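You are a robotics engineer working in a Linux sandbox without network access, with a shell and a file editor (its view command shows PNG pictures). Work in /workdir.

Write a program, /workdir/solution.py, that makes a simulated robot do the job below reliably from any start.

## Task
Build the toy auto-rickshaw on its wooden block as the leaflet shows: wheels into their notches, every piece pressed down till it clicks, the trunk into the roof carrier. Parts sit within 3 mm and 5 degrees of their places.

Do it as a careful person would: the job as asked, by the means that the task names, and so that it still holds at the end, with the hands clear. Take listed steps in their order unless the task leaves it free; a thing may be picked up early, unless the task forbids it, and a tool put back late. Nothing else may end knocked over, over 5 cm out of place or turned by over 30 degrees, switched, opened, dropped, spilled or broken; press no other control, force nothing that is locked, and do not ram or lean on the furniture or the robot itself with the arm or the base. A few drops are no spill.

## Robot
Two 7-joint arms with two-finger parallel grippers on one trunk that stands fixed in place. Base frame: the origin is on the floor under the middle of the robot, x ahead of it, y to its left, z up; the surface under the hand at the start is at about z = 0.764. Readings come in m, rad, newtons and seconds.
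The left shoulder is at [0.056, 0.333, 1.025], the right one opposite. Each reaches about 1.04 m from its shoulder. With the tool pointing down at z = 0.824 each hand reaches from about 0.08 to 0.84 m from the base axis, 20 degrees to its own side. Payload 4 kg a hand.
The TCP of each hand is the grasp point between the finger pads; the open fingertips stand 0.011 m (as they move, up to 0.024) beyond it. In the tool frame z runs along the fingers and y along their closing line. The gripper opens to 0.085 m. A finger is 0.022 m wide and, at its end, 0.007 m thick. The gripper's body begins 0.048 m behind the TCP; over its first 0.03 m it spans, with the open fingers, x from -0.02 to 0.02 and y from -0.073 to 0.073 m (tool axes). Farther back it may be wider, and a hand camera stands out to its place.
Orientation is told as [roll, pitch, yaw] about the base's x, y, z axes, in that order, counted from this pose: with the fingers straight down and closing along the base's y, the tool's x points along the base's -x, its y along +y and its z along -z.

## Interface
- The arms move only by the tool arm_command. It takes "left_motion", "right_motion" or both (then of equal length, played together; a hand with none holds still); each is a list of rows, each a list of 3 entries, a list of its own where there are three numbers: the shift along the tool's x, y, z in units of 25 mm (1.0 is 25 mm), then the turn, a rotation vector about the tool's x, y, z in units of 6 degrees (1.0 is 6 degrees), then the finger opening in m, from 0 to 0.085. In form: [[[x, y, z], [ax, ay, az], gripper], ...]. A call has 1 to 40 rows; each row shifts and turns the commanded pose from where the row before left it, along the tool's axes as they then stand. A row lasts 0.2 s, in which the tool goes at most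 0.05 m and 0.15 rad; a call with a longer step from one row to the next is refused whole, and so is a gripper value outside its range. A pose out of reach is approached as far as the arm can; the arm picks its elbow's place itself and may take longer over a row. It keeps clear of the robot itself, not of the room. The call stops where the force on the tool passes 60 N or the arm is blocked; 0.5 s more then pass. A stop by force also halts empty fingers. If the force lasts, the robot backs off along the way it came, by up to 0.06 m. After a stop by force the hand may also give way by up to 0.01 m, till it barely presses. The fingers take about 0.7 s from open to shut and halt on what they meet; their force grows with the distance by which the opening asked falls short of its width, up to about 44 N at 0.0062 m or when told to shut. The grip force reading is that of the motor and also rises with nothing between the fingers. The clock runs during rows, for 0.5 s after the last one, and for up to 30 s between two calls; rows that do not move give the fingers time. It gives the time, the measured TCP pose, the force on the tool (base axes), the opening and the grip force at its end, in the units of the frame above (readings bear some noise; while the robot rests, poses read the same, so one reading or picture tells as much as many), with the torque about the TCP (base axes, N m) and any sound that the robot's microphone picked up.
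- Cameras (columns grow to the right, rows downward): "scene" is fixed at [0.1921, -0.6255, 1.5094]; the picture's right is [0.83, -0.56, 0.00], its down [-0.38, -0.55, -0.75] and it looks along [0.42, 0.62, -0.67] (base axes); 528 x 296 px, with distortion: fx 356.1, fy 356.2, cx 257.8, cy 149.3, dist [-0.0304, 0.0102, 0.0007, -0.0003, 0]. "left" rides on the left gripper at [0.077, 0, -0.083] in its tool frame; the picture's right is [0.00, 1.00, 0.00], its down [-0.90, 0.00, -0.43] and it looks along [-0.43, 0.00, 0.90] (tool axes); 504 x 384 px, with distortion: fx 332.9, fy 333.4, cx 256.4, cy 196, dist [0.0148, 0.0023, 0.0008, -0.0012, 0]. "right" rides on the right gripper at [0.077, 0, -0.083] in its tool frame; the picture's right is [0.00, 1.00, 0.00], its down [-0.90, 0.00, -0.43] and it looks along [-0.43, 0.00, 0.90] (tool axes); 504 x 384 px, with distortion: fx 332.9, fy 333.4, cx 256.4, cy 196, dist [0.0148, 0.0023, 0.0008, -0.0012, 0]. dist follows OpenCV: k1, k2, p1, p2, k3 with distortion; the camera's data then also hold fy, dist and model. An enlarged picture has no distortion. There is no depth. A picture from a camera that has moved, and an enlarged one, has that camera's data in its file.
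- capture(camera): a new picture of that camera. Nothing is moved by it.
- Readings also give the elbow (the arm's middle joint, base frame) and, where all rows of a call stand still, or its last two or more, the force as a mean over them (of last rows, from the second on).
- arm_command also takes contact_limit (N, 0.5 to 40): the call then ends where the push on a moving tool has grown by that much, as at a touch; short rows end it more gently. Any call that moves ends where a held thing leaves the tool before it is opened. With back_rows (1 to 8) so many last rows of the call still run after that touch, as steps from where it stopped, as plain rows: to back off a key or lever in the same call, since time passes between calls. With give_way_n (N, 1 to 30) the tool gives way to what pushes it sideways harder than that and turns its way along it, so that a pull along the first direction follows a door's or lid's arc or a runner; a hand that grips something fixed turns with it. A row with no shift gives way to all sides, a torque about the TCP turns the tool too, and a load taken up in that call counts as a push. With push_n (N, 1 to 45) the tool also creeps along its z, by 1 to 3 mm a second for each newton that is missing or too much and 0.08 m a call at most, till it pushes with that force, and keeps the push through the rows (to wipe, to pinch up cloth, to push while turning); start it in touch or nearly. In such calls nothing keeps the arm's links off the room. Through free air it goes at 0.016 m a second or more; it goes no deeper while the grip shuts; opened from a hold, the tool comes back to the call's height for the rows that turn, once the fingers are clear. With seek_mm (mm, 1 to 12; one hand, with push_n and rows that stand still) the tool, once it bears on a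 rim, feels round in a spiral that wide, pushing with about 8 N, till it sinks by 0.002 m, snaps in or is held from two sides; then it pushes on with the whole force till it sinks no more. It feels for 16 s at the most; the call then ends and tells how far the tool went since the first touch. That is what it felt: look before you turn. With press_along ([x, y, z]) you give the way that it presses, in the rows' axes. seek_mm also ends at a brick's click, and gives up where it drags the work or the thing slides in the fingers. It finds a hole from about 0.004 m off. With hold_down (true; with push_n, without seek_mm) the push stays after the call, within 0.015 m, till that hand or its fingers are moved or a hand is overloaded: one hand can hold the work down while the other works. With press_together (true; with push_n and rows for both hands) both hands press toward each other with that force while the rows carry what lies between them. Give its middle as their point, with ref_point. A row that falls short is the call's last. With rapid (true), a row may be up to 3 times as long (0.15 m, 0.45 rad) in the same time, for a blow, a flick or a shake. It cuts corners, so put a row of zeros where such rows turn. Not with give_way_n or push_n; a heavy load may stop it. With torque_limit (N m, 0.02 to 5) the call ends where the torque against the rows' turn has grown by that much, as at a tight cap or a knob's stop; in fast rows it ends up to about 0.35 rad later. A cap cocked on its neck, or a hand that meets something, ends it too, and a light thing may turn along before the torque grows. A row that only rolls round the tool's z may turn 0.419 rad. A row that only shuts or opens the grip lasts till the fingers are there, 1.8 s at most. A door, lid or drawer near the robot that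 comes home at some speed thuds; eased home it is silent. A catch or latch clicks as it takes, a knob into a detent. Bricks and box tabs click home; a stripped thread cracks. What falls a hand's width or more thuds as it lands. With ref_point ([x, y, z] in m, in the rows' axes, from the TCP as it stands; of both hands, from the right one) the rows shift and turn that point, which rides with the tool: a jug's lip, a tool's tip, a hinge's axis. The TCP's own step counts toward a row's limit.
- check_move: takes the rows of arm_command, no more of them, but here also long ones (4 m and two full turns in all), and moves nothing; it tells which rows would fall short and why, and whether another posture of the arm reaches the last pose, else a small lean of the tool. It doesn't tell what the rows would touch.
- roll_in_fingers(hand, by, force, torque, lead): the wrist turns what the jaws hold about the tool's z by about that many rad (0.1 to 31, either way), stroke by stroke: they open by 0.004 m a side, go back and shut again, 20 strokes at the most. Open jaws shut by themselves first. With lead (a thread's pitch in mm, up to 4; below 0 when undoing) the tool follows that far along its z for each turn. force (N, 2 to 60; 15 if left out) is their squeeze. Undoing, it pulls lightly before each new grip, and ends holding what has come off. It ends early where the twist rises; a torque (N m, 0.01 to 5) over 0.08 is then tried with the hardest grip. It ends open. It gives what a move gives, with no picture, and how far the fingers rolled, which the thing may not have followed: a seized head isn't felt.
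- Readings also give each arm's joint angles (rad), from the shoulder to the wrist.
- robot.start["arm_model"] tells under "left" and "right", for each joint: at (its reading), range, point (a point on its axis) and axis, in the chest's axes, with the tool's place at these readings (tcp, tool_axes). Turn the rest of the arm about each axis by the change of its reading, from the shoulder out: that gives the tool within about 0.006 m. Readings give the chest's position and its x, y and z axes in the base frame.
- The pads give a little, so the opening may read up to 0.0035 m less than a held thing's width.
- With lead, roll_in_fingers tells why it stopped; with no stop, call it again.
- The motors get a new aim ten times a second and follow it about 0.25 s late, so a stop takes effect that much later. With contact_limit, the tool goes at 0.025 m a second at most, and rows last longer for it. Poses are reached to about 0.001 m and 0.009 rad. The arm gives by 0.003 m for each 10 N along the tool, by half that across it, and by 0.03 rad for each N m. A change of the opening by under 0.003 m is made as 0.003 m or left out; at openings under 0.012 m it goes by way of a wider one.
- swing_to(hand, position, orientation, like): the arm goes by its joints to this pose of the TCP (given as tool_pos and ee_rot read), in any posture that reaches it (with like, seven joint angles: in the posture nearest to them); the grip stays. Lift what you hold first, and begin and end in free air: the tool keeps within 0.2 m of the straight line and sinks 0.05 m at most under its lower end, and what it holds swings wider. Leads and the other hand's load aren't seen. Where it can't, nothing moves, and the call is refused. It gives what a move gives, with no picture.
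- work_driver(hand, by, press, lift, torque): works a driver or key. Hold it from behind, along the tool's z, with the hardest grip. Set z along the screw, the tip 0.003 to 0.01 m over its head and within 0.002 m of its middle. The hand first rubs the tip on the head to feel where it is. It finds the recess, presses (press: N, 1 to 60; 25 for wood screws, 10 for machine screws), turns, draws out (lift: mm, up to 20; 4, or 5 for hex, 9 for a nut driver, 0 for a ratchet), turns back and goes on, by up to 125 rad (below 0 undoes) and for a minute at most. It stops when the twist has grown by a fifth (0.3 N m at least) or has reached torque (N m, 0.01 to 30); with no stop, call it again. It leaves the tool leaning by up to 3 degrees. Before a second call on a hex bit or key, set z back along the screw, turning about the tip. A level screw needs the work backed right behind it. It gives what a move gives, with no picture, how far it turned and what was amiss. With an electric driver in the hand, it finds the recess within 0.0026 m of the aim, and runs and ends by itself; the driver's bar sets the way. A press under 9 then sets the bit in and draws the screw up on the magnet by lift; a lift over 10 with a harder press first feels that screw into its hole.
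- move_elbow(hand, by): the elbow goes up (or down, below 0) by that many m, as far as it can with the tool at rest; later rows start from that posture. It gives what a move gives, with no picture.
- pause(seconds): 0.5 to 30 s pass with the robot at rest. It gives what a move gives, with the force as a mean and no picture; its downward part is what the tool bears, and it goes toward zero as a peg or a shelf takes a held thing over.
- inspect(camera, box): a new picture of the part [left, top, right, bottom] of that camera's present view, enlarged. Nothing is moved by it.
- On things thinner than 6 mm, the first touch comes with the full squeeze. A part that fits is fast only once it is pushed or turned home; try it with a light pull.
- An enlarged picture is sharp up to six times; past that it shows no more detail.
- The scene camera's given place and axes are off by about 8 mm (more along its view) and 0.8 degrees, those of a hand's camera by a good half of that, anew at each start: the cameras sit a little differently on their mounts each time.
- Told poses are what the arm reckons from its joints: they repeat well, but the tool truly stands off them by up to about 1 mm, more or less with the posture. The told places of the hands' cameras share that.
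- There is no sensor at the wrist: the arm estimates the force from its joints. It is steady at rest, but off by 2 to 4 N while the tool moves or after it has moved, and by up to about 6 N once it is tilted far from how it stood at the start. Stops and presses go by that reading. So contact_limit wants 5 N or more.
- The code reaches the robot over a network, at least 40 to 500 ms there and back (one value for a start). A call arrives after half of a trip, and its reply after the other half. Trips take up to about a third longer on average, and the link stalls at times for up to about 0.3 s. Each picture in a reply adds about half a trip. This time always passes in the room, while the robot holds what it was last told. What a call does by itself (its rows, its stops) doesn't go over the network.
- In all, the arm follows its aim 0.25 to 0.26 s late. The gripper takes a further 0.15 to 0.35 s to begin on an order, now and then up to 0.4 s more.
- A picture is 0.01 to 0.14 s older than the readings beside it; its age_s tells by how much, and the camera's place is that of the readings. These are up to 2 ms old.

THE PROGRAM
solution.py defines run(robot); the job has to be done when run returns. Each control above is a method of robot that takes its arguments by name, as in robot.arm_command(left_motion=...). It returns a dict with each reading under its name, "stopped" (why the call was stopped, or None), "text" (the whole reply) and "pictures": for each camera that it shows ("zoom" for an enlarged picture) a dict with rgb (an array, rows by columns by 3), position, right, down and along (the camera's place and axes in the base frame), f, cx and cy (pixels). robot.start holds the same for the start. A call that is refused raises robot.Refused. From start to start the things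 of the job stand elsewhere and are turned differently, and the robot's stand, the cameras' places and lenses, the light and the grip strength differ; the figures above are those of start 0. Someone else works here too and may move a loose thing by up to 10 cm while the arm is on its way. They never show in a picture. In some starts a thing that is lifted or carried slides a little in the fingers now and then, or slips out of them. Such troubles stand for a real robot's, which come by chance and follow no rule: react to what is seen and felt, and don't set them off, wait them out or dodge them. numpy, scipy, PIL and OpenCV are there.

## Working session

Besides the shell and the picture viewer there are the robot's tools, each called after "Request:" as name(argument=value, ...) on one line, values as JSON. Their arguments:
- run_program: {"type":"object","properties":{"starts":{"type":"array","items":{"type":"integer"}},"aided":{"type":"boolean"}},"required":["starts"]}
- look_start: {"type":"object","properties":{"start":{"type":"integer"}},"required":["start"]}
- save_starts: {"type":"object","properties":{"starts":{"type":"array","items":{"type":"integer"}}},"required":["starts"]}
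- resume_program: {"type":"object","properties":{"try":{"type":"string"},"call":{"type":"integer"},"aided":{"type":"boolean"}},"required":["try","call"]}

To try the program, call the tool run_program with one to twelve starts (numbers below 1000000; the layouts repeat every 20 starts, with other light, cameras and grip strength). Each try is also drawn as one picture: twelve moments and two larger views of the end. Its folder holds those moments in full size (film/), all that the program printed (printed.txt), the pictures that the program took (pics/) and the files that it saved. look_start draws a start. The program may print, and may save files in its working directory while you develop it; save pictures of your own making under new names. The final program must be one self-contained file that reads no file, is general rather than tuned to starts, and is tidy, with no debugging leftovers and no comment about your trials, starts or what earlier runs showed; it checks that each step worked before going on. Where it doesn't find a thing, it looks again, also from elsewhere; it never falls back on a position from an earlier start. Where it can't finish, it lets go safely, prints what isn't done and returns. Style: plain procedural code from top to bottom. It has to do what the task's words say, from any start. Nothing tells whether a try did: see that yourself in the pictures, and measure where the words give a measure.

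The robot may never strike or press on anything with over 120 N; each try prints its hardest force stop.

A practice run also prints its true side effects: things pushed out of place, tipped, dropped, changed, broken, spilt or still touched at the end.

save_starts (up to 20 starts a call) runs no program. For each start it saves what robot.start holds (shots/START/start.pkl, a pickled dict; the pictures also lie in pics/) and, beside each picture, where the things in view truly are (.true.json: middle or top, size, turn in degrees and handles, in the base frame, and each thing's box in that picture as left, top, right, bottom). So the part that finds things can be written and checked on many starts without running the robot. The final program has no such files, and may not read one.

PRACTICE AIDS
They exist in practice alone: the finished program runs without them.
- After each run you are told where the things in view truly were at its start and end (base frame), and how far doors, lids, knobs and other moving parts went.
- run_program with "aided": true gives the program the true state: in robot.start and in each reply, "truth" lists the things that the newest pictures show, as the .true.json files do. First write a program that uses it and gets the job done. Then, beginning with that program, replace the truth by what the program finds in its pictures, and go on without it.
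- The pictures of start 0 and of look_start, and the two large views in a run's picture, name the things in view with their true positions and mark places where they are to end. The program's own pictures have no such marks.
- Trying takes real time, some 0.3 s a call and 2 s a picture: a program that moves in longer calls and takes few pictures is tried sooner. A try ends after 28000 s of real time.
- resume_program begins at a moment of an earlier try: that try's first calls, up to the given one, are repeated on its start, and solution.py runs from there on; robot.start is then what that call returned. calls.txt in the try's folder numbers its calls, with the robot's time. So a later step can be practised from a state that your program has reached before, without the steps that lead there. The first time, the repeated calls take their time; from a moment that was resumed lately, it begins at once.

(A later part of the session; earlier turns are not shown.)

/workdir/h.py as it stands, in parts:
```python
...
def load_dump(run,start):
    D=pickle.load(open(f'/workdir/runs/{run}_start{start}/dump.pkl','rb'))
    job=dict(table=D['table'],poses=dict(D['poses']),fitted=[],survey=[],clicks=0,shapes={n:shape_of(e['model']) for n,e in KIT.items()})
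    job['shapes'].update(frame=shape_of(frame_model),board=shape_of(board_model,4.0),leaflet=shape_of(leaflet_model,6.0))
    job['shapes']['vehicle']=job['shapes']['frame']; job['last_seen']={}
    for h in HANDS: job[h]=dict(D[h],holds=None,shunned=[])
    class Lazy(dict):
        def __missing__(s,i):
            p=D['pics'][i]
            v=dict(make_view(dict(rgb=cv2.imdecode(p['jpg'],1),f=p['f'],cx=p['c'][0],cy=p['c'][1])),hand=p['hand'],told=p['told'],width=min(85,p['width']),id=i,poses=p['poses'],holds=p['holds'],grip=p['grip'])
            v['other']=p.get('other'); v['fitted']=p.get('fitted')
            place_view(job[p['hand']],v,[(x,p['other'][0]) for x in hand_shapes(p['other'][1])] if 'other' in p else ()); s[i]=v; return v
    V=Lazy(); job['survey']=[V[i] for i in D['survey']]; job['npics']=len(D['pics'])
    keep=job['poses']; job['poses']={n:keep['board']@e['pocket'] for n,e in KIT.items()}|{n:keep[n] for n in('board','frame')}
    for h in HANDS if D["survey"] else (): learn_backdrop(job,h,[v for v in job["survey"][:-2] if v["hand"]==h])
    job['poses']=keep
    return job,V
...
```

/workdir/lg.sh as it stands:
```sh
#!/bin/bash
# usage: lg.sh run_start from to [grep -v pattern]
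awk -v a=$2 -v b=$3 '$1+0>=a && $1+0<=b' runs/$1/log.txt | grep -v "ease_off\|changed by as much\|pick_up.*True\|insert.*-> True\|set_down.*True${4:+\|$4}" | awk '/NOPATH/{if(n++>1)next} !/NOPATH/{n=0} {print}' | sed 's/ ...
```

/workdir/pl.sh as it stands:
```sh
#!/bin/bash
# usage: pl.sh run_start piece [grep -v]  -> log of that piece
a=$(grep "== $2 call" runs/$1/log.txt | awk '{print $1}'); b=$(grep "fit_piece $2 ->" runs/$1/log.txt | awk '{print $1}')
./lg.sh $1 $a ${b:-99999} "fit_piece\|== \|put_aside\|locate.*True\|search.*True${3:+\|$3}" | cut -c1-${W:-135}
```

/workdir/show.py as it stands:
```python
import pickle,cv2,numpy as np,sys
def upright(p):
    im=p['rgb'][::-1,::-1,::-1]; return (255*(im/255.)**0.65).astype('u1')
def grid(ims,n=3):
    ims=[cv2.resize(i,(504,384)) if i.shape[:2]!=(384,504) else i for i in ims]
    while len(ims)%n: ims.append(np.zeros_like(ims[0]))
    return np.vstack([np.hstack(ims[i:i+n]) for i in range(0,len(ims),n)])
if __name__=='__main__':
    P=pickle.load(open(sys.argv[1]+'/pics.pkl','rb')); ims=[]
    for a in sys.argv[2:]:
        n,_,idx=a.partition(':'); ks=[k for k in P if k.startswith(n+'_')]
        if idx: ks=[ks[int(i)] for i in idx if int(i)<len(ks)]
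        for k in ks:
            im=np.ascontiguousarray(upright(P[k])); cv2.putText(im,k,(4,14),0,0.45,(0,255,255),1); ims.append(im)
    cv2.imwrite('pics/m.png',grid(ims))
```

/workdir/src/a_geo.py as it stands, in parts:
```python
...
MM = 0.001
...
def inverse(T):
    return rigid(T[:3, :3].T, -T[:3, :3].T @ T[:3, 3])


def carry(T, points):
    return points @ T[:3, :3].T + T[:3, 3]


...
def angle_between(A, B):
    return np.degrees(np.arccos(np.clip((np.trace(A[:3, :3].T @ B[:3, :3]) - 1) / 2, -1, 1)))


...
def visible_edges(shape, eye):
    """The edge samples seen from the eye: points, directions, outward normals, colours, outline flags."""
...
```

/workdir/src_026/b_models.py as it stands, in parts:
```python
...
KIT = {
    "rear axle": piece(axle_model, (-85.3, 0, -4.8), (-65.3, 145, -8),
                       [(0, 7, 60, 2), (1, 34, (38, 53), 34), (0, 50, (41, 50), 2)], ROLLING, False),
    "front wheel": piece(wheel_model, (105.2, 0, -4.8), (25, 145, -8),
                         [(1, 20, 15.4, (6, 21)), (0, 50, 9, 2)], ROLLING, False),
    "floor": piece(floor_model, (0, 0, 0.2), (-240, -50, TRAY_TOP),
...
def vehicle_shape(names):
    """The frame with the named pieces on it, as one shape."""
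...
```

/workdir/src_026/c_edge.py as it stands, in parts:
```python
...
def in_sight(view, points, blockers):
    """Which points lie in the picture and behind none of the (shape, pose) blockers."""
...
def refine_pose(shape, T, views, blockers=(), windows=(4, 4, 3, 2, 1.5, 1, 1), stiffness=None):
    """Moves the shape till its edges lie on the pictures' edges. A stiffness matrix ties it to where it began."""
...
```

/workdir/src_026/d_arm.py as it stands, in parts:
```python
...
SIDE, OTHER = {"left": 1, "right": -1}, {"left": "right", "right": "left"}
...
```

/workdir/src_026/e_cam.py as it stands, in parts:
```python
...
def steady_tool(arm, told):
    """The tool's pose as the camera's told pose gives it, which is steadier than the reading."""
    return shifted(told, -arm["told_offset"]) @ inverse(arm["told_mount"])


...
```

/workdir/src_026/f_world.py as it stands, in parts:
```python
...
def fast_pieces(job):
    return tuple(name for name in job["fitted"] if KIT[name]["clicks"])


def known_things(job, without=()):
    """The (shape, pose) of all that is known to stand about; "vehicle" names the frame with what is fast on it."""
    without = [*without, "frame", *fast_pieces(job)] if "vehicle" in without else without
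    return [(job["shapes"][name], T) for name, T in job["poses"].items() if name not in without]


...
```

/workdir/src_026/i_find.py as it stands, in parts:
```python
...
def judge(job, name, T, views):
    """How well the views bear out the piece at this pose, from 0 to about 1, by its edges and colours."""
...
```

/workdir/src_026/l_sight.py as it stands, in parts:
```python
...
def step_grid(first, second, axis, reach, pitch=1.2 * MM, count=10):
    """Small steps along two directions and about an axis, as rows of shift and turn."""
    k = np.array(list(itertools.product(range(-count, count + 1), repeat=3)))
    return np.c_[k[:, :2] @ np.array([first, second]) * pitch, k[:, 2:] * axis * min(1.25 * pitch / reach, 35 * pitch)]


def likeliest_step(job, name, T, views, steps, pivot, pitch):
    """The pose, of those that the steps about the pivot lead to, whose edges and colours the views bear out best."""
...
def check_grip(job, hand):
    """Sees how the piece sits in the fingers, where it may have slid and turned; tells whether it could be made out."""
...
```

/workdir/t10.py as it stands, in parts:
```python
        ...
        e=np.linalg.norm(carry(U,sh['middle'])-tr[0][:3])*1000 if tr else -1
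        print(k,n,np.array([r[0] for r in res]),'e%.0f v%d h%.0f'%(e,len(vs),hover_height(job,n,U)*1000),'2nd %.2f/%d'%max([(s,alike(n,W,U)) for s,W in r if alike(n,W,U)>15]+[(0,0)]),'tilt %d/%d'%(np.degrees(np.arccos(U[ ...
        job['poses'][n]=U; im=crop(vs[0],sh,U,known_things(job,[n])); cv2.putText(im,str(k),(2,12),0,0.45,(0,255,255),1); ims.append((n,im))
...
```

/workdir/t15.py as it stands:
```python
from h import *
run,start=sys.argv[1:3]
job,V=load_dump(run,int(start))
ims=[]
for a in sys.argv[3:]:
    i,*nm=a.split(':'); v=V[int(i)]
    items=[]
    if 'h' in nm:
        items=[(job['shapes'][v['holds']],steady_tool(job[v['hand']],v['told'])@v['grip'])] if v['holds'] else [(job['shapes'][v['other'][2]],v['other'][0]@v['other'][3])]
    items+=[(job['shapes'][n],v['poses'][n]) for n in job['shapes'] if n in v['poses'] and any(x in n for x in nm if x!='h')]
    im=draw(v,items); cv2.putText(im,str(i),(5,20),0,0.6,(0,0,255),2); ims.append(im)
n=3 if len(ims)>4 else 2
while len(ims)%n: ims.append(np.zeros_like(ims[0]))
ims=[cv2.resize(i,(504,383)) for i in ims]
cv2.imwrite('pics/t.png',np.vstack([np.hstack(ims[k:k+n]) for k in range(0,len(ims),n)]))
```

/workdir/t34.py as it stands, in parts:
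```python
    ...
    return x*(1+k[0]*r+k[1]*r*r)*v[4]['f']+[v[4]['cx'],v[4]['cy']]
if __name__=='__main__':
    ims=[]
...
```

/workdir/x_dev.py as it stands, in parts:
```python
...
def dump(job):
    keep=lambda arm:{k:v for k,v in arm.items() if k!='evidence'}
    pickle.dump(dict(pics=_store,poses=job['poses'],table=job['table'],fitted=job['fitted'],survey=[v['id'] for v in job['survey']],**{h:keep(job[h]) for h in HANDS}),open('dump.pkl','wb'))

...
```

View /workdir/pics/t.png

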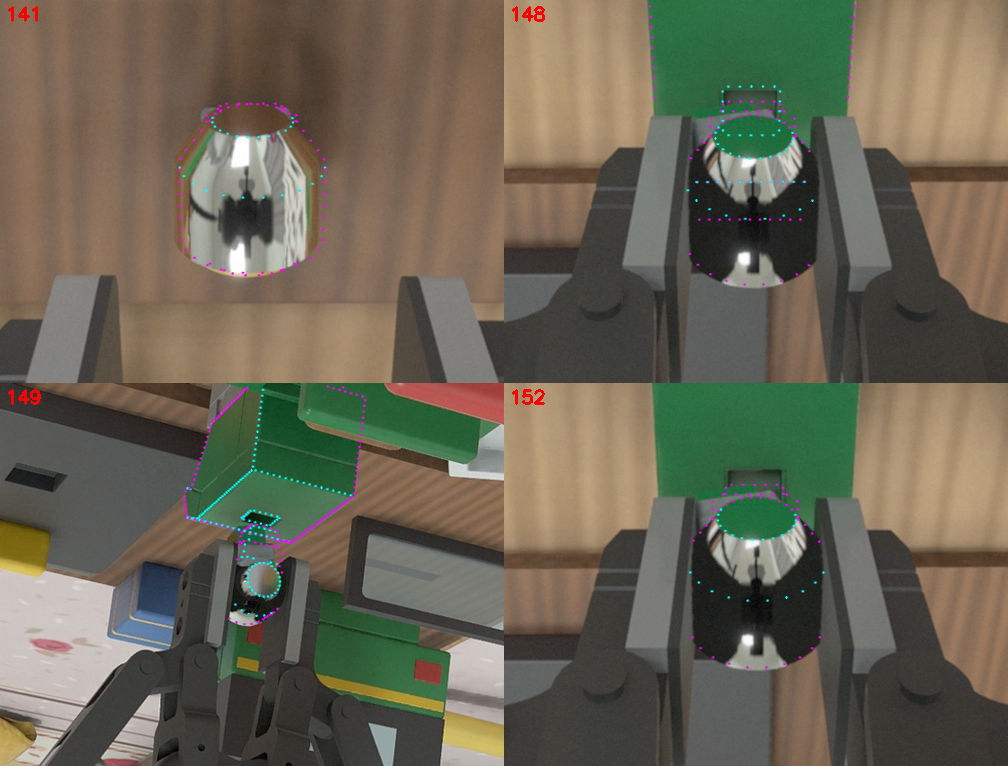

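```bash
cd /workdir && F="push_down\|heard\|inspect_piece\|press_home"; ./pl.sh 026_start228 "driver seat" "$F"| head -50; echo; ./pl.sh 026_start228 "headlamp" "$F" | head -24; echo; ./pl.sh 026_start156 "driver seat" "$F" | head -40; echo;  ./pl.sh 026_start221 "driver seat" "$F" | head -12;  echo;  ./pl.sh 026_start220 "driver seat" "$F" | head -22
```

```text
 446 PLAN driver seat <-405.9 228.7 -24.5|173.8 81.8 -107.6> l w34 come46 go46 tilt 7>15 tip(2 0 13) STOP <-140.0 166.8 -21.0|10.8 90.0
 456 track v96 0.76 (0.3 0.1 -2.0|0.8 0.1 0.1)
 467 check_grip v99 v100 0.62 (1.0 0.1 0|0 -0.2 0) | l97 0.00(0 0 0) r98 0.75(-1.1 -1.2 2.6)
 474 lower {5} at [-147.0 167.0 -30.7] F [-2.1 0.5 1.8] w34.1 
 477 PLAN driver seat <-139.5 167.3 -21.0|10.8 90.0 0> r w34 come46 go46 tilt 45>45 tip(0 0 12) 0s
 492 track v101 0.51 (0 -1.6 -0.3|-0.5 0 0)
 506 check_grip v104 v105 0.73 (0.8 0.7 -0.6|-0.2 0 -0.1) | r102 0.74(-1.3 0.3 0) l103 0.77(0.5 -1.3 0)
 511 check_grip v108 v109 0.78 (-3.2 -0.1 -0.4|0 12.3 0) | r106 0.64(-0.2 0 0) l107 0.80(0.7 -1.3 0)
 511 insert driver seat -> False
 520 lower {6} at [-300.0 -75.7 -28.8] F [-0.2 -1.5 0.2] w34.1 
 548 study driver seat v113.. True 0.689 <-295.4 -73.1 -18.0|0.7 0.1 179.9>
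 571 study passenger seat v119.. True 0.568 <-371.7 78.6 -25.1|0 -0.2 -1.8>
 594 study handlebar v125.. True 0.583 <-234.3 74.2 -25.1|-0.3 1.2 178.3>
 612 study right door v131.. True 0.443 <-349.4 141.5 -23.8|0.1 -0.1 -2.5>
 630 study left door v137.. True 0.503 <-351.7 182.1 -21.4|-0.1 0.4 -1.7>
 630 PLAN driver seat <-295.4 -73.1 -18.0|0.7 0.1 179.9> l w34 come46 go46 tilt 1>0 tip(0 0 3) 0s
 639 track v140 0.61 (-0.9 -1.5 0|-0.1 -0.4 0)
 650 check_grip v143 v144 0.65 (-0.1 -0.5 -0.4|0 -0.5 0) | l141 0.69(2.7 2.5 0) r142 0.76(-2.3 -4.0 2.1)
 655 check_grip v147 v148 0.64 (0.2 0 -0.4|0 -0.6 0) | l145 0.53(0 -0.6 0) r146 0.73(-2.3 -3.5 2.0)
 662 lower {10} at [0 0.4 0.9] F [-1.6 1.0 7.4] w34.1 
 676 PLAN passenger seat <-371.7 78.6 -25.1|0 -0.2 -1.8> l w11 come23 go23 tilt 0>0 tip(-18 0 35) 1s

 717 PLAN headlamp <-437.9 -40.2 -32.6|-78.7 -3.3 61.6> l w23 come35 go35 tilt 34>45 tip(0 1 13) 1s
 724 track v158 0.51 (-0.1 0.1 0.4|-0.2 3.0 -0.5)
 737 check_grip v161 v162 0.40 (-0.2 3.0 -2.5|4.6 0 0) | l159 0.67(2.2 -0.2 0) r160 0.64(-2.2 -2.9 3.2)
 737 check_grip v161 v162 0.29 (-0.2 0.4 -0.4|0.1 -0.1 0)
 737 insert headlamp -> False
 763 lower {6} at [-469.5 15.2 -51.1] F [-0.3 2.9 1.5] w22.4 
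 791 study headlamp v166.. True 0.551 <-377.2 23.7 -17.0|8.0 0.7 7.3>
 814 study handlebar v172.. True 0.618 <-239.5 69.8 -25.6|-0.3 3.3 179.0>
 840 study right door v178.. True 0.491 <-356.4 138.6 -24.7|0.3 0.3 -0.9>
 840 PLAN headlamp <-377.2 23.7 -17.0|8.0 0.7 7.3> l w22 come34 go34 tilt 8>0 tip(2 0 3) 0s
 848 track v181 0.69 (0.7 -0.1 0|0 -0.1 -0.6)
 859 check_grip v184 v185 0.57 (-0.3 -0.1 -0.3|0 -0.4 0) | l182 0.56(-1.9 0.6 0) r183 0.67(-1.6 -2.6 2.0)
 863 check_grip v188 v189 0.60 (0.3 0 -0.5|0 0 0) | l186 0.54(-0.2 -0.1 0) r187 0.67(-1.6 -2.7 1.9)
 870 lower {10} at [1.3 0.7 6.8] F [-3.5 2.5 3.3] w21.6 
 871 check_grip v192 v193 0.60 (0.2 0 -0.1|0 -0.2 0) | l190 0.54(0.3 0 0) r191 0.68(-1.7 -2.8 1.9)
 878 lower {10} at [0.3 1.0 1.4] F [-1.6 1.4 7.1] w21.6 
 879 check_grip v196 v197 0.57 (0 0 -0.1|0 0.3 0) | l194 0.55(-0.1 -1.1 0) r195 0.66(-1.9 -2.8 2.0)
 894 lower {8} at [-73.2 0 32.8] F [-3.3 0.4 2.2] w0.0 
 905 lower {8} at [98.0 0.7 60.8] F [0.2 -0.1 7.0] w0.0 
 916 PLAN handlebar <-239.5 69.8 -25.6|-0.3 3.3 179.0> l w10 come22 go22 tilt 3>0 tip(0 0 30) 1s

 354 PLAN driver seat <-451.9 162.9 -31.1|-1.8 68.0 -22.3> l w34 come46 go46 tilt 8>60 tip(-3 0 13) STOP <-250.0 -14.8 -17.7|0 0 129.7>
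 370 track v86 0.73 (-0.4 -0.1 -1.0|-0.4 -0.3 0.2)
 379 set_down driver seat -> False
 403 study driver seat v90.. True 0.474 <-443.2 157.5 -24.8|-24.9 53.6 -73.3>
 425 study right door v96.. True 0.632 <-353.3 132.5 -24.3|0.2 -0.1 0.7>
 446 study left door v102.. True 0.74 <-350.6 173.7 -23.6|-0.7 2.5 179.8>
 446 PLAN driver seat <-443.2 157.5 -24.8|-24.9 53.6 -73.3> l w24 come29 go36 tilt 56>45 tip(0 -6 10) STOP <-249.8 -15.0 -17.7|0 0 29.7
 465 track v105 0.29 (0.2 -0.3 0.2|-0.1 0 0)
 473 pick_up driver seat -> False
 499 study driver seat v109.. True 0.482 <-440.2 171.0 -32.3|10.9 0.9 14.3>
 499 PLAN driver seat <-440.2 171.0 -32.3|10.9 0.9 14.3> l w34 come46 go46 tilt 18>15 tip(6 0 11) 1s
 512 track v112 0.41 (-1.5 -0.6 0.1|0 0.2 1.2)
 520 pick_up driver seat -> False
 542 study driver seat v116.. True 0.682 <-438.4 170.3 -13.1|163.9 3.4 100.6>
 542 PLAN driver seat <-438.4 170.3 -13.1|163.9 3.4 100.6> l w34 come39 go46 tilt 20>15 tip(-1 0 7) STOP <-384.8 -30.0 -1.0|180.0 0 169
 553 track v119 0.72 (-0.2 -0.8 -0.2|-0.2 0 0.3)
 564 check_grip v122 v123 0.71 (0 -0.1 0.7|0.1 -0.1 0) | l120 0.00(0 0 0) r121 0.83(0.7 0.3 1.1)
 571 lower {5} at [-392.1 -29.8 -12.3] F [1.3 1.1 3.2] w34.0 
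 574 PLAN driver seat <-384.7 -30.2 -1.0|180.0 0 169.7> l w34 come42 go46 tilt 45>45 tip(-0 0 12) STOP <-305.0 -28.3 -13.0|169.7 -90.0 
 581 track v124 0.52 (1.8 0.3 0.1|0 -0.2 -0.2)
 594 check_grip v127 v128 0.62 (-1.4 0.4 1.6|-0.1 0 -0.1) | l125 0.00(-1.2 1.1 0) r126 0.83(0.7 0.3 1.0)
 601 lower {5} at [-312.4 -28.4 -23.6] F [1.2 0.1 5.1] w34.0 
 604 PLAN driver seat <-305.1 -28.6 -13.0|169.7 -90.0 0> r w34 come46 go46 tilt 45>45 tip(-0 0 12) 0s
 616 track v129 0.67 (0 -0.6 -0.5|0.7 0 0)
 630 check_grip v132 v133 0.66 (-0.8 0.6 -2.7|-0.1 2.4 0) | r130 0.59(-0.2 0.5 0) l131 0.77(-0.5 1.0 0.6)
 635 check_grip v136 v137 0.60 (-0.1 0.1 0.1|-0.1 0.2 0) | r134 0.62(0 0.1 0) l135 0.75(-0.6 0.8 0.5)
 641 lower {10} at [-0.1 0.6 1.6] F [0.5 -0.8 6.8] w34.0 
 654 PLAN passenger seat <-375.9 65.2 -24.9|0 -0.1 0.1> l w11 come23 go23 tilt 0>0 tip(-18 0 35) 1s

 372 PLAN driver seat <-441.6 -1.1 -25.5|77.1 76.2 -0.4> l w31 come43 go43 tilt 14>0 tip(5 -0 8) STOP <-190.0 -19.8 -13.0|90.2 90.0 0> 
 388 track v87 0.77 (0 0.1 -0.1|0 -0.1 -0.1)
 398 check_grip v90 v91 0.55 (-0.5 -0.3 0|0.1 0 0.3) | l88 0.00(2.8 0.3 0) r89 0.81(-0.1 -0.7 0)
 405 lower {5} at [-197.2 -19.3 -22.2] F [0 -0.3 0.5] w30.8 
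 408 PLAN driver seat <-189.6 -20.0 -13.0|90.2 90.0 0> r w34 come46 go46 tilt 45>45 tip(0 0 12) 0s
 419 track v92 0.79 (0 -1.0 1.3|-0.4 0 0)
 432 check_grip v95 v96 0.74 (2.3 0.2 -0.6|0 -2.5 0.1) | r93 0.76(-0.2 -0.1 0) l94 0.74(1.1 -1.6 0.8)
 438 check_grip v99 v100 0.58 (-1.4 0.1 -0.4|0.1 16.3 0) | r97 0.61(-0.9 -0.5 0) l98 0.70(1.3 -1.5 1.2)
 438 insert driver seat -> False
 447 lower {6} at [-300.5 -74.0 -28.5] F [-0.3 1.9 -0.2] w34.1 
 477 study driver seat v104.. True 0.773 <-291.8 -73.4 -17.5|-0.7 -2.1 -0.7>
 477 PLAN driver seat <-291.8 -73.4 -17.5|-0.7 -2.1 -0.7> l w34 come46 go46 tilt 2>0 tip(0 0 3) 0s

 481 PLAN driver seat <-427.9 231.0 -24.1|95.5 73.8 -36.1> l w31 come43 go43 tilt 14>30 tip(1 -0 8) STOP <-193.5 -20.5 -13.0|70.3 90.0 
 492 track v101 0.76 (-0.1 -0.2 0|-0.6 0.4 0)
 504 check_grip v104 v105 0.63 (1.0 -0.8 -0.2|0 -0.1 -0.3) | l102 0.00(0 0 0) r103 0.83(-0.6 -0.3 1.5)
 513 lower {5} at [-200.8 -20.3 -23.4] F [-0.2 0.7 0.9] w31.1 
 516 PLAN driver seat <-193.5 -20.2 -13.0|70.3 90.0 0> r w34 come46 go46 tilt 45>45 tip(0 0 12) 0s
 529 track v106 0.00 (0 0 0.1|0 0 0)
 529 pick_up driver seat -> False
 560 study driver seat v110.. False 0.0688 None
 582 study driver seat v113.. True 0.696 <-245.3 19.2 -13.0|-2.7 -89.7 97.2>
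 582 PLAN driver seat <-245.3 19.2 -13.0|-2.7 -89.7 97.2> l w34 come46 go46 tilt 0>0 tip(-4 0 12) STOP <-125.0 118.2 -21.0|-170.3 -90.0
 594 track v116 0.78 (0 0.1 0.1|0.3 -0.1 0.1)
 609 check_grip v119 v120 0.71 (0.3 0 -0.1|0 -2.0 -0.1) | l117 0.00(0.3 -0.2 0) r118 0.85(-0.6 -0.5 1.4)
 618 lower {5} at [-132.0 118.2 -30.7] F [0.5 -0.2 1.6] w34.0 
 621 PLAN driver seat <-124.7 118.2 -21.0|-170.3 -90.0 0> r w34 come46 go46 tilt 45>45 tip(-0 0 12) 0s
 632 track v121 0.46 (0 0 0.2|0.2 0.1 -0.1)
 647 check_grip v124 v125 0.67 (-1.1 -0.2 -0.3|0.1 0.3 0) | r122 0.69(-1.4 0 0) l123 0.84(0.5 0.4 0.5)
 653 check_grip v128 v129 0.64 (2.9 0 -1.3|-0.2 -12.0 0) | r126 0.48(-0.8 -0.8 0) l127 0.85(0.8 1.0 1.0)
 653 insert driver seat -> False
 663 lower {6} at [-329.5 -75.5 -29.4] F [-1.5 0.7 1.8] w34.0 
 698 study driver seat v133.. True 0.799 <-324.6 -75.7 -17.9|-0.1 0.1 179.5>
 698 PLAN driver seat <-324.6 -75.7 -17.9|-0.1 0.1 179.5> l w34 come46 go46 tilt 0>0 tip(0 0 3) 0s
 705 track v136 0.73 (-0.1 -0.1 0|0 0.4 0.3)
```

```bash
cd /workdir && cat src/j_survey.py | sed -n 60,238p
```

```text
    """Finds the leaflet that stands behind the board, so that the hands keep off it.

    Its plane is the one on which the views show the same print; its edges then tell where it stands in that plane."""
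    shape, board = job["shapes"]["leaflet"], job["poses"]["board"]
    sheet = np.array([(x, y, 0) for x in range(-180, 181, 9) for y in range(20, 250, 9)]) * MM
    planes = [board @ offset(0, y, TABLE_TOP) @ rigid(about(EZ, yaw) @ about(EX, 60))
              for y in range(210, 380, 2) for yaw in range(-15, 16)]
    points = np.array([carry(T, sheet) for T in planes])
    prints = []
    for view in views:
        grey = view["image"][..., 0]
        detail = np.tanh(8 * (cv2.GaussianBlur(grey, (0, 0), 1.5) - cv2.GaussianBlur(grey, (0, 0), 6))) * view["free"]
        prints.append(sample(np.pad(detail[1:-1, 1:-1], 1), project(view, points)[0]))
    plane = planes[(np.sum(prints, 0) ** 2 - np.sum(np.square(prints), 0)).sum(1).argmax()]
    T = max((plane @ offset(x, 0, 0) for x in range(-160, 161, 4)), key=lambda T: judge(job, "leaflet", T, views))
    T = refine_pose(shape, T, views, (), (4, 3, 3, 2), stiffness_of(5, 1, 0.3, 1))
    if judge(job, "leaflet", T, views) > 0.15:
        job["poses"]["leaflet"] = T


def get_bearings(job):
    """Finds the frame, calibrates the cameras on it and surveys the table; tells whether that worked."""
    for hand in HANDS:
        job[hand]["mount"] = job[hand]["told_mount"]
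    park(job, "left")
    if not find_frame(job):
        return False
    job["poses"].update({name: job["poses"]["board"] @ entry["pocket"] for name, entry in KIT.items()})
    close, wide, ahead = [], [], []
    for hand in ("right", "left"):
        close += frame_pictures(job, hand)
        ahead += leaflet_picture(job, hand)
        wide += survey(job, hand)
        match_told_poses(job[hand])
    for view in close + wide + ahead:
        place_view(job[view["hand"]], view)
    if not calibrate(job, close, wide + ahead):
        return False
    frame = job["poses"]["frame"] = levelled(job["poses"]["frame"])
    board = refine_pose(job["shapes"]["board"], frame, wide, known_things(job, ["board"]), (6, 5, 4, 3, 2, 2),
                        stiffness_of(0.5, 0.05, 0.01, 2))
    job["poses"]["board"], job["table"] = levelled(board), board[2, 3] + TABLE_TOP * MM
    job["poses"].update({name: job["poses"]["board"] @ entry["pocket"] for name, entry in KIT.items()})
    for hand in HANDS:
        learn_cast(job, hand, [view for view in close if view["hand"] == hand])
        learn_backdrop(job, hand, [view for view in wide if view["hand"] == hand])
    find_leaflet(job, ahead)
    job["survey"] = wide + ahead
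    for name in KIT:
        T = refine_pose(job["shapes"][name], job["poses"][name], wide, known_things(job, [name]), (3, 2, 1.5, 1),
                        stiffness_of(2, 0.3, 0.2, 1))
        if judge(job, name, T, wide) > 0.33:
            job["poses"][name] = T
        else:
            del job["poses"][name]
    return True


def nearer_hands(place):
    return sorted(HANDS, key=lambda hand: np.linalg.norm(place - shoulder(hand)))


def close_pictures(job, hand, name, centre, count=3):
    """Enlarged pictures of the room round the centre, from sides that lie well apart and have a free view."""
    radius, things = job["shapes"][name]["reach"] + 0.012, known_things(job, [name])
    points = centre + sphere_points(40) * radius * [0.5, 0.5, 0.1]
    distance = 0.2 + radius
    sights = np.array([-EZ] + [slanted(azimuth, tilt) for azimuth in range(0, 360, 30) for tilt in (25, 45)])
    merit = []
    for sight in sights:
        strain = viewpoints(job, hand, centre, sight, distance)[2]
        eye = rigid(rotation(turn_between(EZ, sight)), centre - sight * distance)
        free = in_sight(dict(job[hand]["lens"], T=eye), points, things).mean()
        merit.append(2 * free - 0.3 * strain.min() if len(strain) else -np.inf)
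    merit, views, apart = np.array(merit), [], np.full(len(sights), 1.0)
    while len(views) < count and merit.max() > 0.6:
        k = (merit + apart).argmax()
        merit[k] = -np.inf
        if go_to_viewpoint(job, hand, centre, sights[k], distance):
            views.append(take_picture(job, hand, centre + sphere_points(40) * radius, 0))
            apart = np.minimum(apart, np.linalg.norm(sights - sights[k], axis=1))
    return views


def study(job, name, centre):
    """Looks closely at a place where the piece may lie; if it does, notes its pose."""
    for hand in nearer_hands(centre):
        set_opening(job, hand, WIDEST)
        views = close_pictures(job, hand, name, centre)
        if len(views) > 1:
            score, T = fit_anywise(job, name, centre, views, 10)
            if score > 0.38:
                job["poses"][name] = T
            return score > 0.38
    return False


def locate(job, name, views, centres=None):
    """Searches the wide views for the piece, by its colours or at the given centres, and checks the likeliest places."""
    job["poses"].pop(name, None)
    guesses = []
    for centre in colour_spots(job, name, views)[:4] if centres is None else centres:
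        if showing := views_of(job, name, centre, views):
            guesses.append(fit_anywise(job, name, centre, showing, 4))
            if guesses[-1][0] > 0.55:
                break
    guesses.sort(key=score_of, reverse=True)
    return any(study(job, name, carry(T, job["shapes"][name]["middle"])) for score, T in guesses[:3] if score > 0.25)


def landing(job, name, point):
    """Where the piece's middle would come to rest if it fell straight down from the point."""
    reach = job["shapes"][name]["reach"]
    tops = np.vstack([carry(T, shape["skin"]["p"]) for shape, T in known_things(job, [name])])
    under = (np.linalg.norm(tops[:, :2] - point[:2], axis=1) < 0.3 * reach) & (tops[:, 2] < point[2])
    return np.r_[point[:2], min(point[2], tops[under, 2].max(initial=job["table"]) + 0.5 * reach)]


def search_vehicle(job, name, near):
    """Looks for a piece that has fallen onto or into the vehicle, beginning near a point."""
    frame, step = job["poses"]["frame"], max(20, 0.7 * job["shapes"][name]["reach"] / MM)
    hand, views = nearer_hands(frame[:3, 3])[0], []
    set_opening(job, hand, WIDEST)
    for azimuth, tilt in ((0, 0), (0, 40), (90, 30), (-90, 30), (180, 20)):
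        if go_to_viewpoint(job, hand, frame[:3, 3] + EZ * 0.04, slanted(azimuth, tilt), 0.32):
            views.append(take_picture(job, hand))
    grid = np.array(list(itertools.product(np.arange(-125, 125, step), np.arange(-50, 70, step), (60, 160)))) * MM
    centres = np.unique(np.round([landing(job, name, point) for point in carry(frame, grid)], 3), axis=0)
    return locate(job, name, views, centres[np.argsort(np.linalg.norm(centres - near, axis=1))])


def look_around(job, centre):
    """Wide pictures from three sides of the place where a piece was last seen."""
    hand, views = nearer_hands(centre)[0], []
    target = np.r_[centre[:2], job["table"]]
    outward = np.degrees(np.arctan2(*(target - shoulder(hand))[1::-1]))
    set_opening(job, hand, WIDEST)
    for azimuth, tilt in ((-60, 25), (0, 12), (60, 25), (0, 35)):
        if len(views) < 3 and go_to_viewpoint(job, hand, target, slanted(outward + azimuth, tilt), 0.36):
            views.append(take_picture(job, hand))
    return views


def recheck(job, views):
    """Forgets the loose pieces that the views should show but don't, for a falling piece may have knocked them away."""
    for name in [name for name in KIT if name in job["poses"] and name not in job["fitted"]]:
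        shape, T, others = job["shapes"][name], job["poses"][name], known_things(job, [name])
        skins = [visible_skin(shape, carry(inverse(T), view["T"][:3, 3]), 60)[0] for view in views]
        showing = [view for view, skin in zip(views, skins) if in_sight(view, carry(T, skin), others).mean() > 0.7]
        found = refine_pose(shape, T, showing, others, (3, 2, 1.5, 1), stiffness_of(2, 0.3, 0.2, 1))
        if showing and judge(job, name, found, showing) < 0.3:
            forget(job, name, T)


def search(job, name):
    """Finds a piece whose place is not known: under where it was last seen, round there, all over the table, on the vehicle."""
    last = landing(job, name, job["last_seen"].get(name, (job["poses"]["board"] @ KIT[name]["pocket"])[:3, 3]))
    views = look_around(job, last)
    recheck(job, views)
    if study(job, name, last) or locate(job, name, views):
        return True
    views = []
    for hand in HANDS:
        set_opening(job, hand, WIDEST)
        views += survey(job, hand) + leaflet_picture(job, hand)
    recheck(job, views)
    return locate(job, name, views) or search_vehicle(job, name, last)


def recover(job, name):
    """Searches for the piece and for the others that turn out to have moved; tells whether the piece was found."""
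    known = list(job["poses"])
    for _ in range(2):
        if name not in job["poses"]:
            search(job, name)
        for other in [other for other in known if other not in job["poses"]]:
            known.remove(other)
            search(job, other)
    return name in job["poses"]
```

```bash
cd /workdir && python t15.py 026 228 104:h 108:h 105:h 109:h  >/dev/null
```

```text
(no output)
```

View /workdir/pics/t.png

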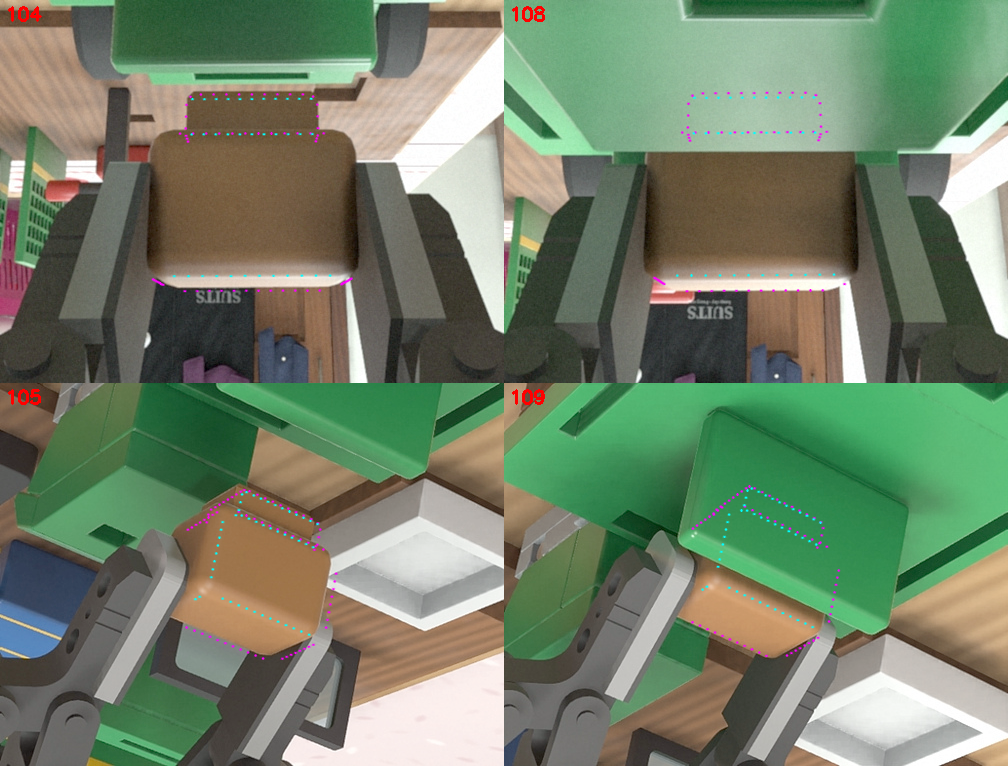

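```bash
cd /workdir && cat src/c_edge.py src/e_cam.py; grep -n "^def judge" -A28 src/*.py | cut -d- -f3-
```

```text
# ---------------------------------------------------------------- fitting a shape's edges to pictures

def make_view(picture, camera=None):
    """A picture with its camera's pose, as brightness and two colour differences on a log scale."""
    r, g, b = cv2.split(np.log(cv2.GaussianBlur(picture["rgb"].astype(np.float32), (0, 0), 0.7) + 14))
    return dict(T=camera, f=picture["f"], c=np.array([picture["cx"], picture["cy"]]), rgb=picture["rgb"],
                size=np.array(r.shape[::-1]), image=cv2.merge([(r + g + b) / 3, 1.5 * (r - g), 1.2 * ((r + g) / 2 - b)]))


def project(view, points):
    q = (points - view["T"][:3, 3]) @ view["T"][:3, :3]
    depth = np.maximum(q[..., 2], 0.01)
    return view["c"] + view["f"] * q[..., :2] / depth[..., None], depth


def sample(image, pixels):
    flat = pixels.reshape(len(pixels), -1, 2).astype(np.float32)
    return cv2.remap(image, flat, None, cv2.INTER_LINEAR, borderMode=cv2.BORDER_REPLICATE).reshape(
        pixels.shape[:-1] + image.shape[2:])


def silhouette(view, things):
    """A mask of the pixels that the (shape, pose) things cover."""
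    mask = np.zeros(view["size"][::-1], np.uint8)
    for shape, T in things:
        for corners in shape["outlines"]:
            pixels, depth = project(view, carry(T, corners))
            if depth.min() > 0.01:
                cv2.fillConvexPoly(mask, cv2.convexHull(np.round(pixels).astype(np.int32)), 1)
    return mask


def in_sight(view, points, blockers):
    """Which points lie in the picture and behind none of the (shape, pose) blockers."""
    pixels, depth = project(view, points)
    seen = ((pixels > 3) & (pixels < view["size"] - 4)).all(1) & (depth > 0.03)
    eye = view["T"][:3, 3]
    for shape, T in [*blockers, *view.get("blockers", ())]:
        if not seen.any():
            break
        middle, sight = carry(T, shape["middle"]) - eye, points - eye
        reach = np.clip(sight @ middle / (sight * sight).sum(1), 0, 1)
        near = np.flatnonzero(seen & (np.linalg.norm(sight * reach[:, None] - middle, axis=1) < shape["reach"]))
        if len(near):
            back = inverse(T)
            seen[near] = ~hidden(shape, carry(back, eye), carry(back, points[near]), shape.get("shrink", 0.4 * MM))
    return seen


def edges_in_view(shape, T, view, blockers, most=500):
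    edges = visible_edges(shape, carry(inverse(T), view["T"][:3, 3]))
    use = np.flatnonzero(in_sight(view, carry(T, edges["p"]), blockers)) if len(edges["p"]) else np.zeros(0, int)
    use = use[np.linspace(0, len(use) - 1, min(most, len(use))).astype(int)]
    return {key: value[use] for key, value in edges.items()}


def measure_edges(edges, T, view, window):
    """Looks across each edge sample for the picture's edge, up to window metres off.

    Gives the samples in the world, the directions across them, the distances found and their strengths."""
    points = carry(T, edges["p"])
    pixels, depth = project(view, points)
    scale = view["f"] / depth
    along = project(view, points + edges["along"] @ T[:3, :3].T * MM)[0] - pixels
    length = np.linalg.norm(along, axis=1) / (scale * MM)
    along = unit(along)
    across = along[:, ::-1] * [1, -1]
    outward = project(view, points + edges["out"] @ T[:3, :3].T * MM)[0] - pixels
    across *= np.where((across * outward).sum(1, keepdims=True) < 0, -1, 1)

    reach = max(3.0, window * np.median(scale))
    stride = max(1.0, reach / 14)
    half = int(np.ceil(reach / stride)) + 1
    steps = np.arange(-half - 1, half + 2) * stride
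    spread = np.array([-1, -0.5, 0, 0.5, 1]) * max(1.2, 0.7 * MM * np.median(scale))
    grid = pixels[:, None, None] + steps[:, None, None] * across[:, None, None] + spread[:, None] * along[:, None, None]
    profile = sample(view["image"], grid).mean(2)
    slope = np.linalg.norm(profile[:, 2:] - profile[:, :-2], axis=2)
    middle, before, after = slope[:, 1:-1], slope[:, :-2], slope[:, 2:]
    merit = middle / (middle + 0.12) * ((middle >= before) & (middle >= after))
    best = (merit * np.exp(-0.5 * (steps[2:-2] / (0.6 * reach)) ** 2)).argmax(1)
    rows = np.arange(len(points))
    m, b, a = middle[rows, best], before[rows, best], after[rows, best]
    found = steps[2:-2][best] + stride * np.clip((a - b) / np.maximum(2 * (2 * m - a - b), 1e-6), -0.5, 0.5)
    strength = np.clip(m / 0.10 - 0.25, 0, 1) * (merit[rows, best] > 0) * np.clip(length * 2 - 0.3, 0, 1)

    ray = (pixels - view["c"]) / view["f"]
    normal = np.c_[across, -(across * ray).sum(1)] @ view["T"][:3, :3].T
    return points, normal, found / scale, strength * np.where(edges["soft"], 0.15, 1.0), scale


def refine_pose(shape, T, views, blockers=(), windows=(4, 4, 3, 2, 1.5, 1, 1), stiffness=None):
    """Moves the shape till its edges lie on the pictures' edges. A stiffness matrix ties it to where it began."""
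    start = T
    for k, window in enumerate(windows):
        if k % 2 == 0:
            seen = [(view, edges_in_view(shape, T, view, blockers)) for view in views]
            seen = [(view, edges) for view, edges in seen if len(edges["p"]) > 5]
        if not seen:
            break
        found = [measure_edges(edges, T, view, window * MM) for view, edges in seen]
        points, normal, gap, strength, scale = map(np.concatenate, zip(*found))
        pivot = carry(T, shape["middle"])
        J = np.c_[normal, np.cross(points - pivot, normal)]
        tolerance = np.maximum(0.25 * window * MM, 0.5 / scale)
        damping = np.diag([1.0] * 3 + [shape["reach"] ** 2] * 3) * 0.3 / np.median(tolerance) ** 2
        drift = np.r_[pivot - carry(start, shape["middle"]), rotation_vector(T[:3, :3] @ start[:3, :3].T)]
        tie = np.zeros((6, 6)) if stiffness is None else stiffness
        step = np.zeros(6)
        for softness in (2.0, 1.4, 1.0):
            weight = strength / ((softness * tolerance) ** 2 + (gap - J @ step) ** 2) ** 2 * (softness * tolerance) ** 2
            step = np.linalg.solve(J.T @ (J * weight[:, None]) + damping + tie, J.T @ (gap * weight) - tie @ drift)
        T = nudged(T, step, pivot)
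    return T
# ---------------------------------------------------------------- the hand cameras

CAMERA_PLACE = np.array([0.077, 0, -0.083])


def camera_pose(picture):
    axes = Rotation.from_matrix(np.array([picture["right"], picture["down"], picture["along"]]).T)
    return rigid(axes.as_matrix(), picture["position"])


def steady_tool(arm, told):
    """The tool's pose as the camera's told pose gives it, which is steadier than the reading."""
    return shifted(told, -arm["told_offset"]) @ inverse(arm["told_mount"])


def place_view(arm, view, others=()):
    """Gives the view its camera's pose and what is in its way: its own fingers and other (shape, pose) things."""
    tool = steady_tool(arm, view["told"])
    view["T"] = tool @ arm["mount"]
    view["blockers"] = [(dict(shape, shrink=-MM), T) for shape, T in [(finger_shape(round(view["width"])), tool), *others]]
    view["free"] = cv2.erode(1 - silhouette(view, view["blockers"]), np.ones((7, 7)))


def take_picture(job, hand, points=None, margin=0.01):
    """A picture of the camera's whole view, or enlarged to show the points with a margin round them."""
    arm = job[hand]
    lens = arm["lens"]
    corners = np.array([[0, 0], lens["size"]])
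    if points is not None:
        pixels, depth = project(dict(lens, T=arm["tool"] @ arm["mount"]), points)
        low, high = np.clip([pixels.min(0), pixels.max(0)], *corners)
        share = ((high - low + 2 * margin * lens["f"] / depth.mean()) / lens["size"]).max()
        half = lens["size"] * np.clip(share, 1 / 6, 1) / 2
        middle = np.clip((low + high) / 2, half, lens["size"] - half)
        corners = np.array([middle - half, middle + half])
    return enlarge(job, hand, corners)


def enlarge(job, hand, corners):
    arm = job[hand]
    picture = job["robot"].inspect(camera=hand, box=np.round(corners).astype(int).ravel().tolist())["pictures"]["zoom"]
    told = camera_pose(picture)
    arm["pairs"].append((arm["reading"], told))
    view = dict(make_view(picture), hand=hand, told=told, width=arm["width"])
    arm["tool"] = steady_tool(arm, told)
    place_view(arm, view, hand_things(job, OTHER[hand])[:2])
    return view


def match_told_poses(arm):
    """Finds how the camera's told pose follows from the tool's reading: by its mount and a fixed shift."""
    pairs = arm["pairs"]
    turn = Rotation.from_matrix([(inverse(tool) @ told)[:3, :3] for tool, told in pairs]).mean().as_matrix()
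    arm["told_mount"] = rigid(turn, CAMERA_PLACE)
    arm["told_offset"] = np.mean([told[:3, 3] - carry(tool, CAMERA_PLACE) for tool, told in pairs], 0)


def viewpoints(job, hand, target, sight, distance):
    """Reachable tool poses that look at the target along the line of sight, with their postures and strains."""
    mount = job[hand]["mount"]
    sight = unit(np.array(sight, float))
    aim = rotation(turn_between(mount[:3, :3] @ unit(np.array([0, -0.17, 1])), sight))
    tools = np.array([rigid(R, target - sight * distance - R @ mount[:3, 3])
                      for R in about(sight, np.arange(0, 360, 20)) @ aim])
    joints, strain = postures(hand, tools)
    strain += np.where(tools[:, 2, 2] < -0.55, 1 + tools[:, 2, 2], np.inf)
    return tools[strain < np.inf], joints[strain < np.inf], strain[strain < np.inf]


def go_to_viewpoint(job, hand, target, sight, distance):
    tools, joints, strain = viewpoints(job, hand, target, sight, distance)
    effort = strain + 0.25 * np.abs(joints[:, 6] - job[hand]["joints"][6])
    things = obstacles(job)
    for tool in tools[np.argsort(effort)][:6]:
        if hand_clearance(tool, job[hand]["opening"], things, 0.02) >= 0.02 and travel(job, hand, tool, rest=2):
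            return True
    return False
src/i_find.py:3:def judge(job, name, T, views):
    """How well the views bear out the piece at this pose, from 0 to about 1, by its edges and colours."""
    shape, blockers = job["shapes"][name], known_things(job, [name])
    total = weight = 0.0
    for view in views:
        share, count = edge_agreement(shape, T, view, blockers)
        if not count:
            continue
        eye = carry(inverse(T), view["T"][:3, 3])
        probes, paints, signs = colour_probes(shape, eye, visible_edges(shape, eye), 80)
        seen = in_sight(view, carry(T, probes), blockers)
        if min((seen & (signs > 0)).sum(), (seen & (signs < 0)).sum()) < 8:
            continue
        evidence = colour_evidence(job, view, project(view, carry(T, probes))[0], paints)
        contrast = (evidence[seen & (signs > 0)].mean() - evidence[seen & (signs < 0)].mean()) / 2
        total += seen.mean() * (0.6 * share + 0.4 * contrast)
        weight += seen.mean()
    return total / max(weight, 0.6)


def score_of(fit):
    return fit[0]


def misplaced_paint(job, name, T, views):
    """How much of the piece at this pose shows another of its vivid colours than it should; this tells front from back."""
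    shape, wrong = job["shapes"][name], []
    vivid = np.intersect1d(shape["colours"], [COLOURS.index(colour) for colour in ("green", "red", "yellow")])
    for view in views:
```

```bash
cd /workdir && cat > t42.py <<'E'
# replay check_grip calls with large changes
from h import *
import re,warnings; warnings.filterwarnings('ignore')
def state(job,V,i):
    v=V[i]; hand=v['hand']; o=OTHER[hand]
    job['poses']=dict(v['poses']); job['fitted']=list(v['fitted']); job['shapes']['vehicle']=vehicle_shape(fast_pieces(job))
    job[hand].update(tool=steady_tool(job[hand],v['told']),width=v['width'],holds=v['holds'],grip=v['grip'])
    job[o].update(tool=v['other'][0],width=v['other'][1],holds=None)
    return hand
if __name__=='__main__':
  _follow=follow
  def follow(job,name,T,views,freedom,pivot,stiffness,pitch=1.2*MM,count=10):
    if name=='vehicle': return _follow(job,name,T,views,freedom,pivot,stiffness,pitch,count)
    shape, blockers = job["shapes"][name], known_things(job, [name])
    leap = likeliest_step(job, name, T, views, step_grid(*freedom, shape["reach"], pitch, count), pivot, pitch)
    near, far = (refine_pose(shape, start, views, blockers, (2.5 * pitch / MM, 2, 1.5, 1, 1, 0.7), stiffness) for start in (T, leap))
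    way=lambda A,B:np.linalg.norm(carry(A, shape["hull"]) - carry(B, shape["hull"]), axis=1).mean()/MM
    sh=[in_sight(v,carry(T,visible_edges(shape,carry(inverse(T),v['T'][:3,3]))['p']),blockers).mean() for v in views]
    print('   at %.2f near %.2f (%.1f mm %.0f°) far %.2f (%.1f mm %.0f°) seen'%(judge(job,name,T,views),judge(job,name,near,views),way(T,near),angle_between(T,near),judge(job,name,far,views),way(T,far),angle_between(T,far)),np.array(sh),end='')
    return 1,T
  for d in sorted(glob.glob('runs/%s_start*/dump.pkl'%sys.argv[1]))[int(sys.argv[2])::2]:
    st=int(d.split('start')[1].split('/')[0]); job,V=load_dump(sys.argv[1],st)
    for l in open(d.replace('dump.pkl','log.txt')):
        m=re.match(r' *(\d+) +check_grip v(\d+) v(\d+) ([\d.]+) \((.*?)\|(.*?)\) \| ',l)
        if not m: continue
        p,r=np.array(m[5].split(),float),np.array(m[6].split(),float)
        if np.linalg.norm(p)<2.5 and np.linalg.norm(r)<3.5: continue
        i=int(m[2]); hand=state(job,V,i-2); q=[V[i-2],V[i-1],V[i],V[i+1]]
        picture_of=lambda *a:q.pop(0)
        h=(inverse(job['poses']['frame'])@job[hand]['tool']@job[hand]['grip'])[2,3]-KIT[job[hand]['holds']]['place'][2,3]
        print(st,m[1],job[hand]['holds'][:9],'v%d h%.0f'%(i,h*1000),end=''); check_grip(job,hand); print()
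E
(OMP_NUM_THREADS=1 python t42.py 026 0 > o0.txt 2>&1 &); OMP_NUM_THREADS=1 python t42.py 026 1 > o1.txt 2>&1; sleep 20; cat o0.txt o1.txt | sed 's/  */ /g'
```

```text
156 292 floor v72 h36Traceback (most recent call last):
 File "/workdir/t42.py", line 31, in <module>
 print(st,m[1],job[hand]['holds'][:9],'v%d h%.0f'%(i,h*1000),end=''); check_grip(job,hand); print()
 ~~~~~~~~~~^^^^^^^^^^
 File "/workdir/src/l_sight.py", line 102, in check_grip
 views = both_views(job, hand, name, arm["tool"] @ arm["grip"])
 File "/workdir/src/l_sight.py", line 87, in both_views
 own, other = (picture_of(job, camera, "vehicle", frame) for camera in (hand, OTHER[hand]))
 ^^^^^^^^^^
 File "/workdir/src/l_sight.py", line 87, in <genexpr>
 own, other = (picture_of(job, camera, "vehicle", frame) for camera in (hand, OTHER[hand]))
 ~~~~~~~~~~^^^^^^^^^^^^^^^^^^^^^^^^^^^^^^^
 File "/workdir/src/l_sight.py", line 57, in picture_of
 return take_picture(job, hand, carry(T, job["shapes"][name]["hull"]), 0.016)
 File "/workdir/src/e_cam.py", line 36, in take_picture
 return enlarge(job, hand, corners)
 File "/workdir/src/e_cam.py", line 41, in enlarge
 picture = job["robot"].inspect(camera=hand, box=np.round(corners).astype(int).ravel().tolist())["pictures"]["zoom"]
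 ~~~^^^^^^^^^
KeyError: 'robot'
163 524 driver se v114 h12Traceback (most recent call last):
 File "/workdir/t42.py", line 31, in <module>
 print(st,m[1],job[hand]['holds'][:9],'v%d h%.0f'%(i,h*1000),end=''); check_grip(job,hand); print()
 ~~~~~~~~~~^^^^^^^^^^
 File "/workdir/src/l_sight.py", line 102, in check_grip
 views = both_views(job, hand, name, arm["tool"] @ arm["grip"])
 File "/workdir/src/l_sight.py", line 87, in both_views
 own, other = (picture_of(job, camera, "vehicle", frame) for camera in (hand, OTHER[hand]))
 ^^^^^^^^^^
 File "/workdir/src/l_sight.py", line 87, in <genexpr>
 own, other = (picture_of(job, camera, "vehicle", frame) for camera in (hand, OTHER[hand]))
 ~~~~~~~~~~^^^^^^^^^^^^^^^^^^^^^^^^^^^^^^^
 File "/workdir/src/l_sight.py", line 57, in picture_of
 return take_picture(job, hand, carry(T, job["shapes"][name]["hull"]), 0.016)
 File "/workdir/src/e_cam.py", line 36, in take_picture
 return enlarge(job, hand, corners)
 File "/workdir/src/e_cam.py", line 41, in enlarge
 picture = job["robot"].inspect(camera=hand, box=np.round(corners).astype(int).ravel().tolist())["pictures"]["zoom"]
 ~~~^^^^^^^^^
KeyError: 'robot'
```

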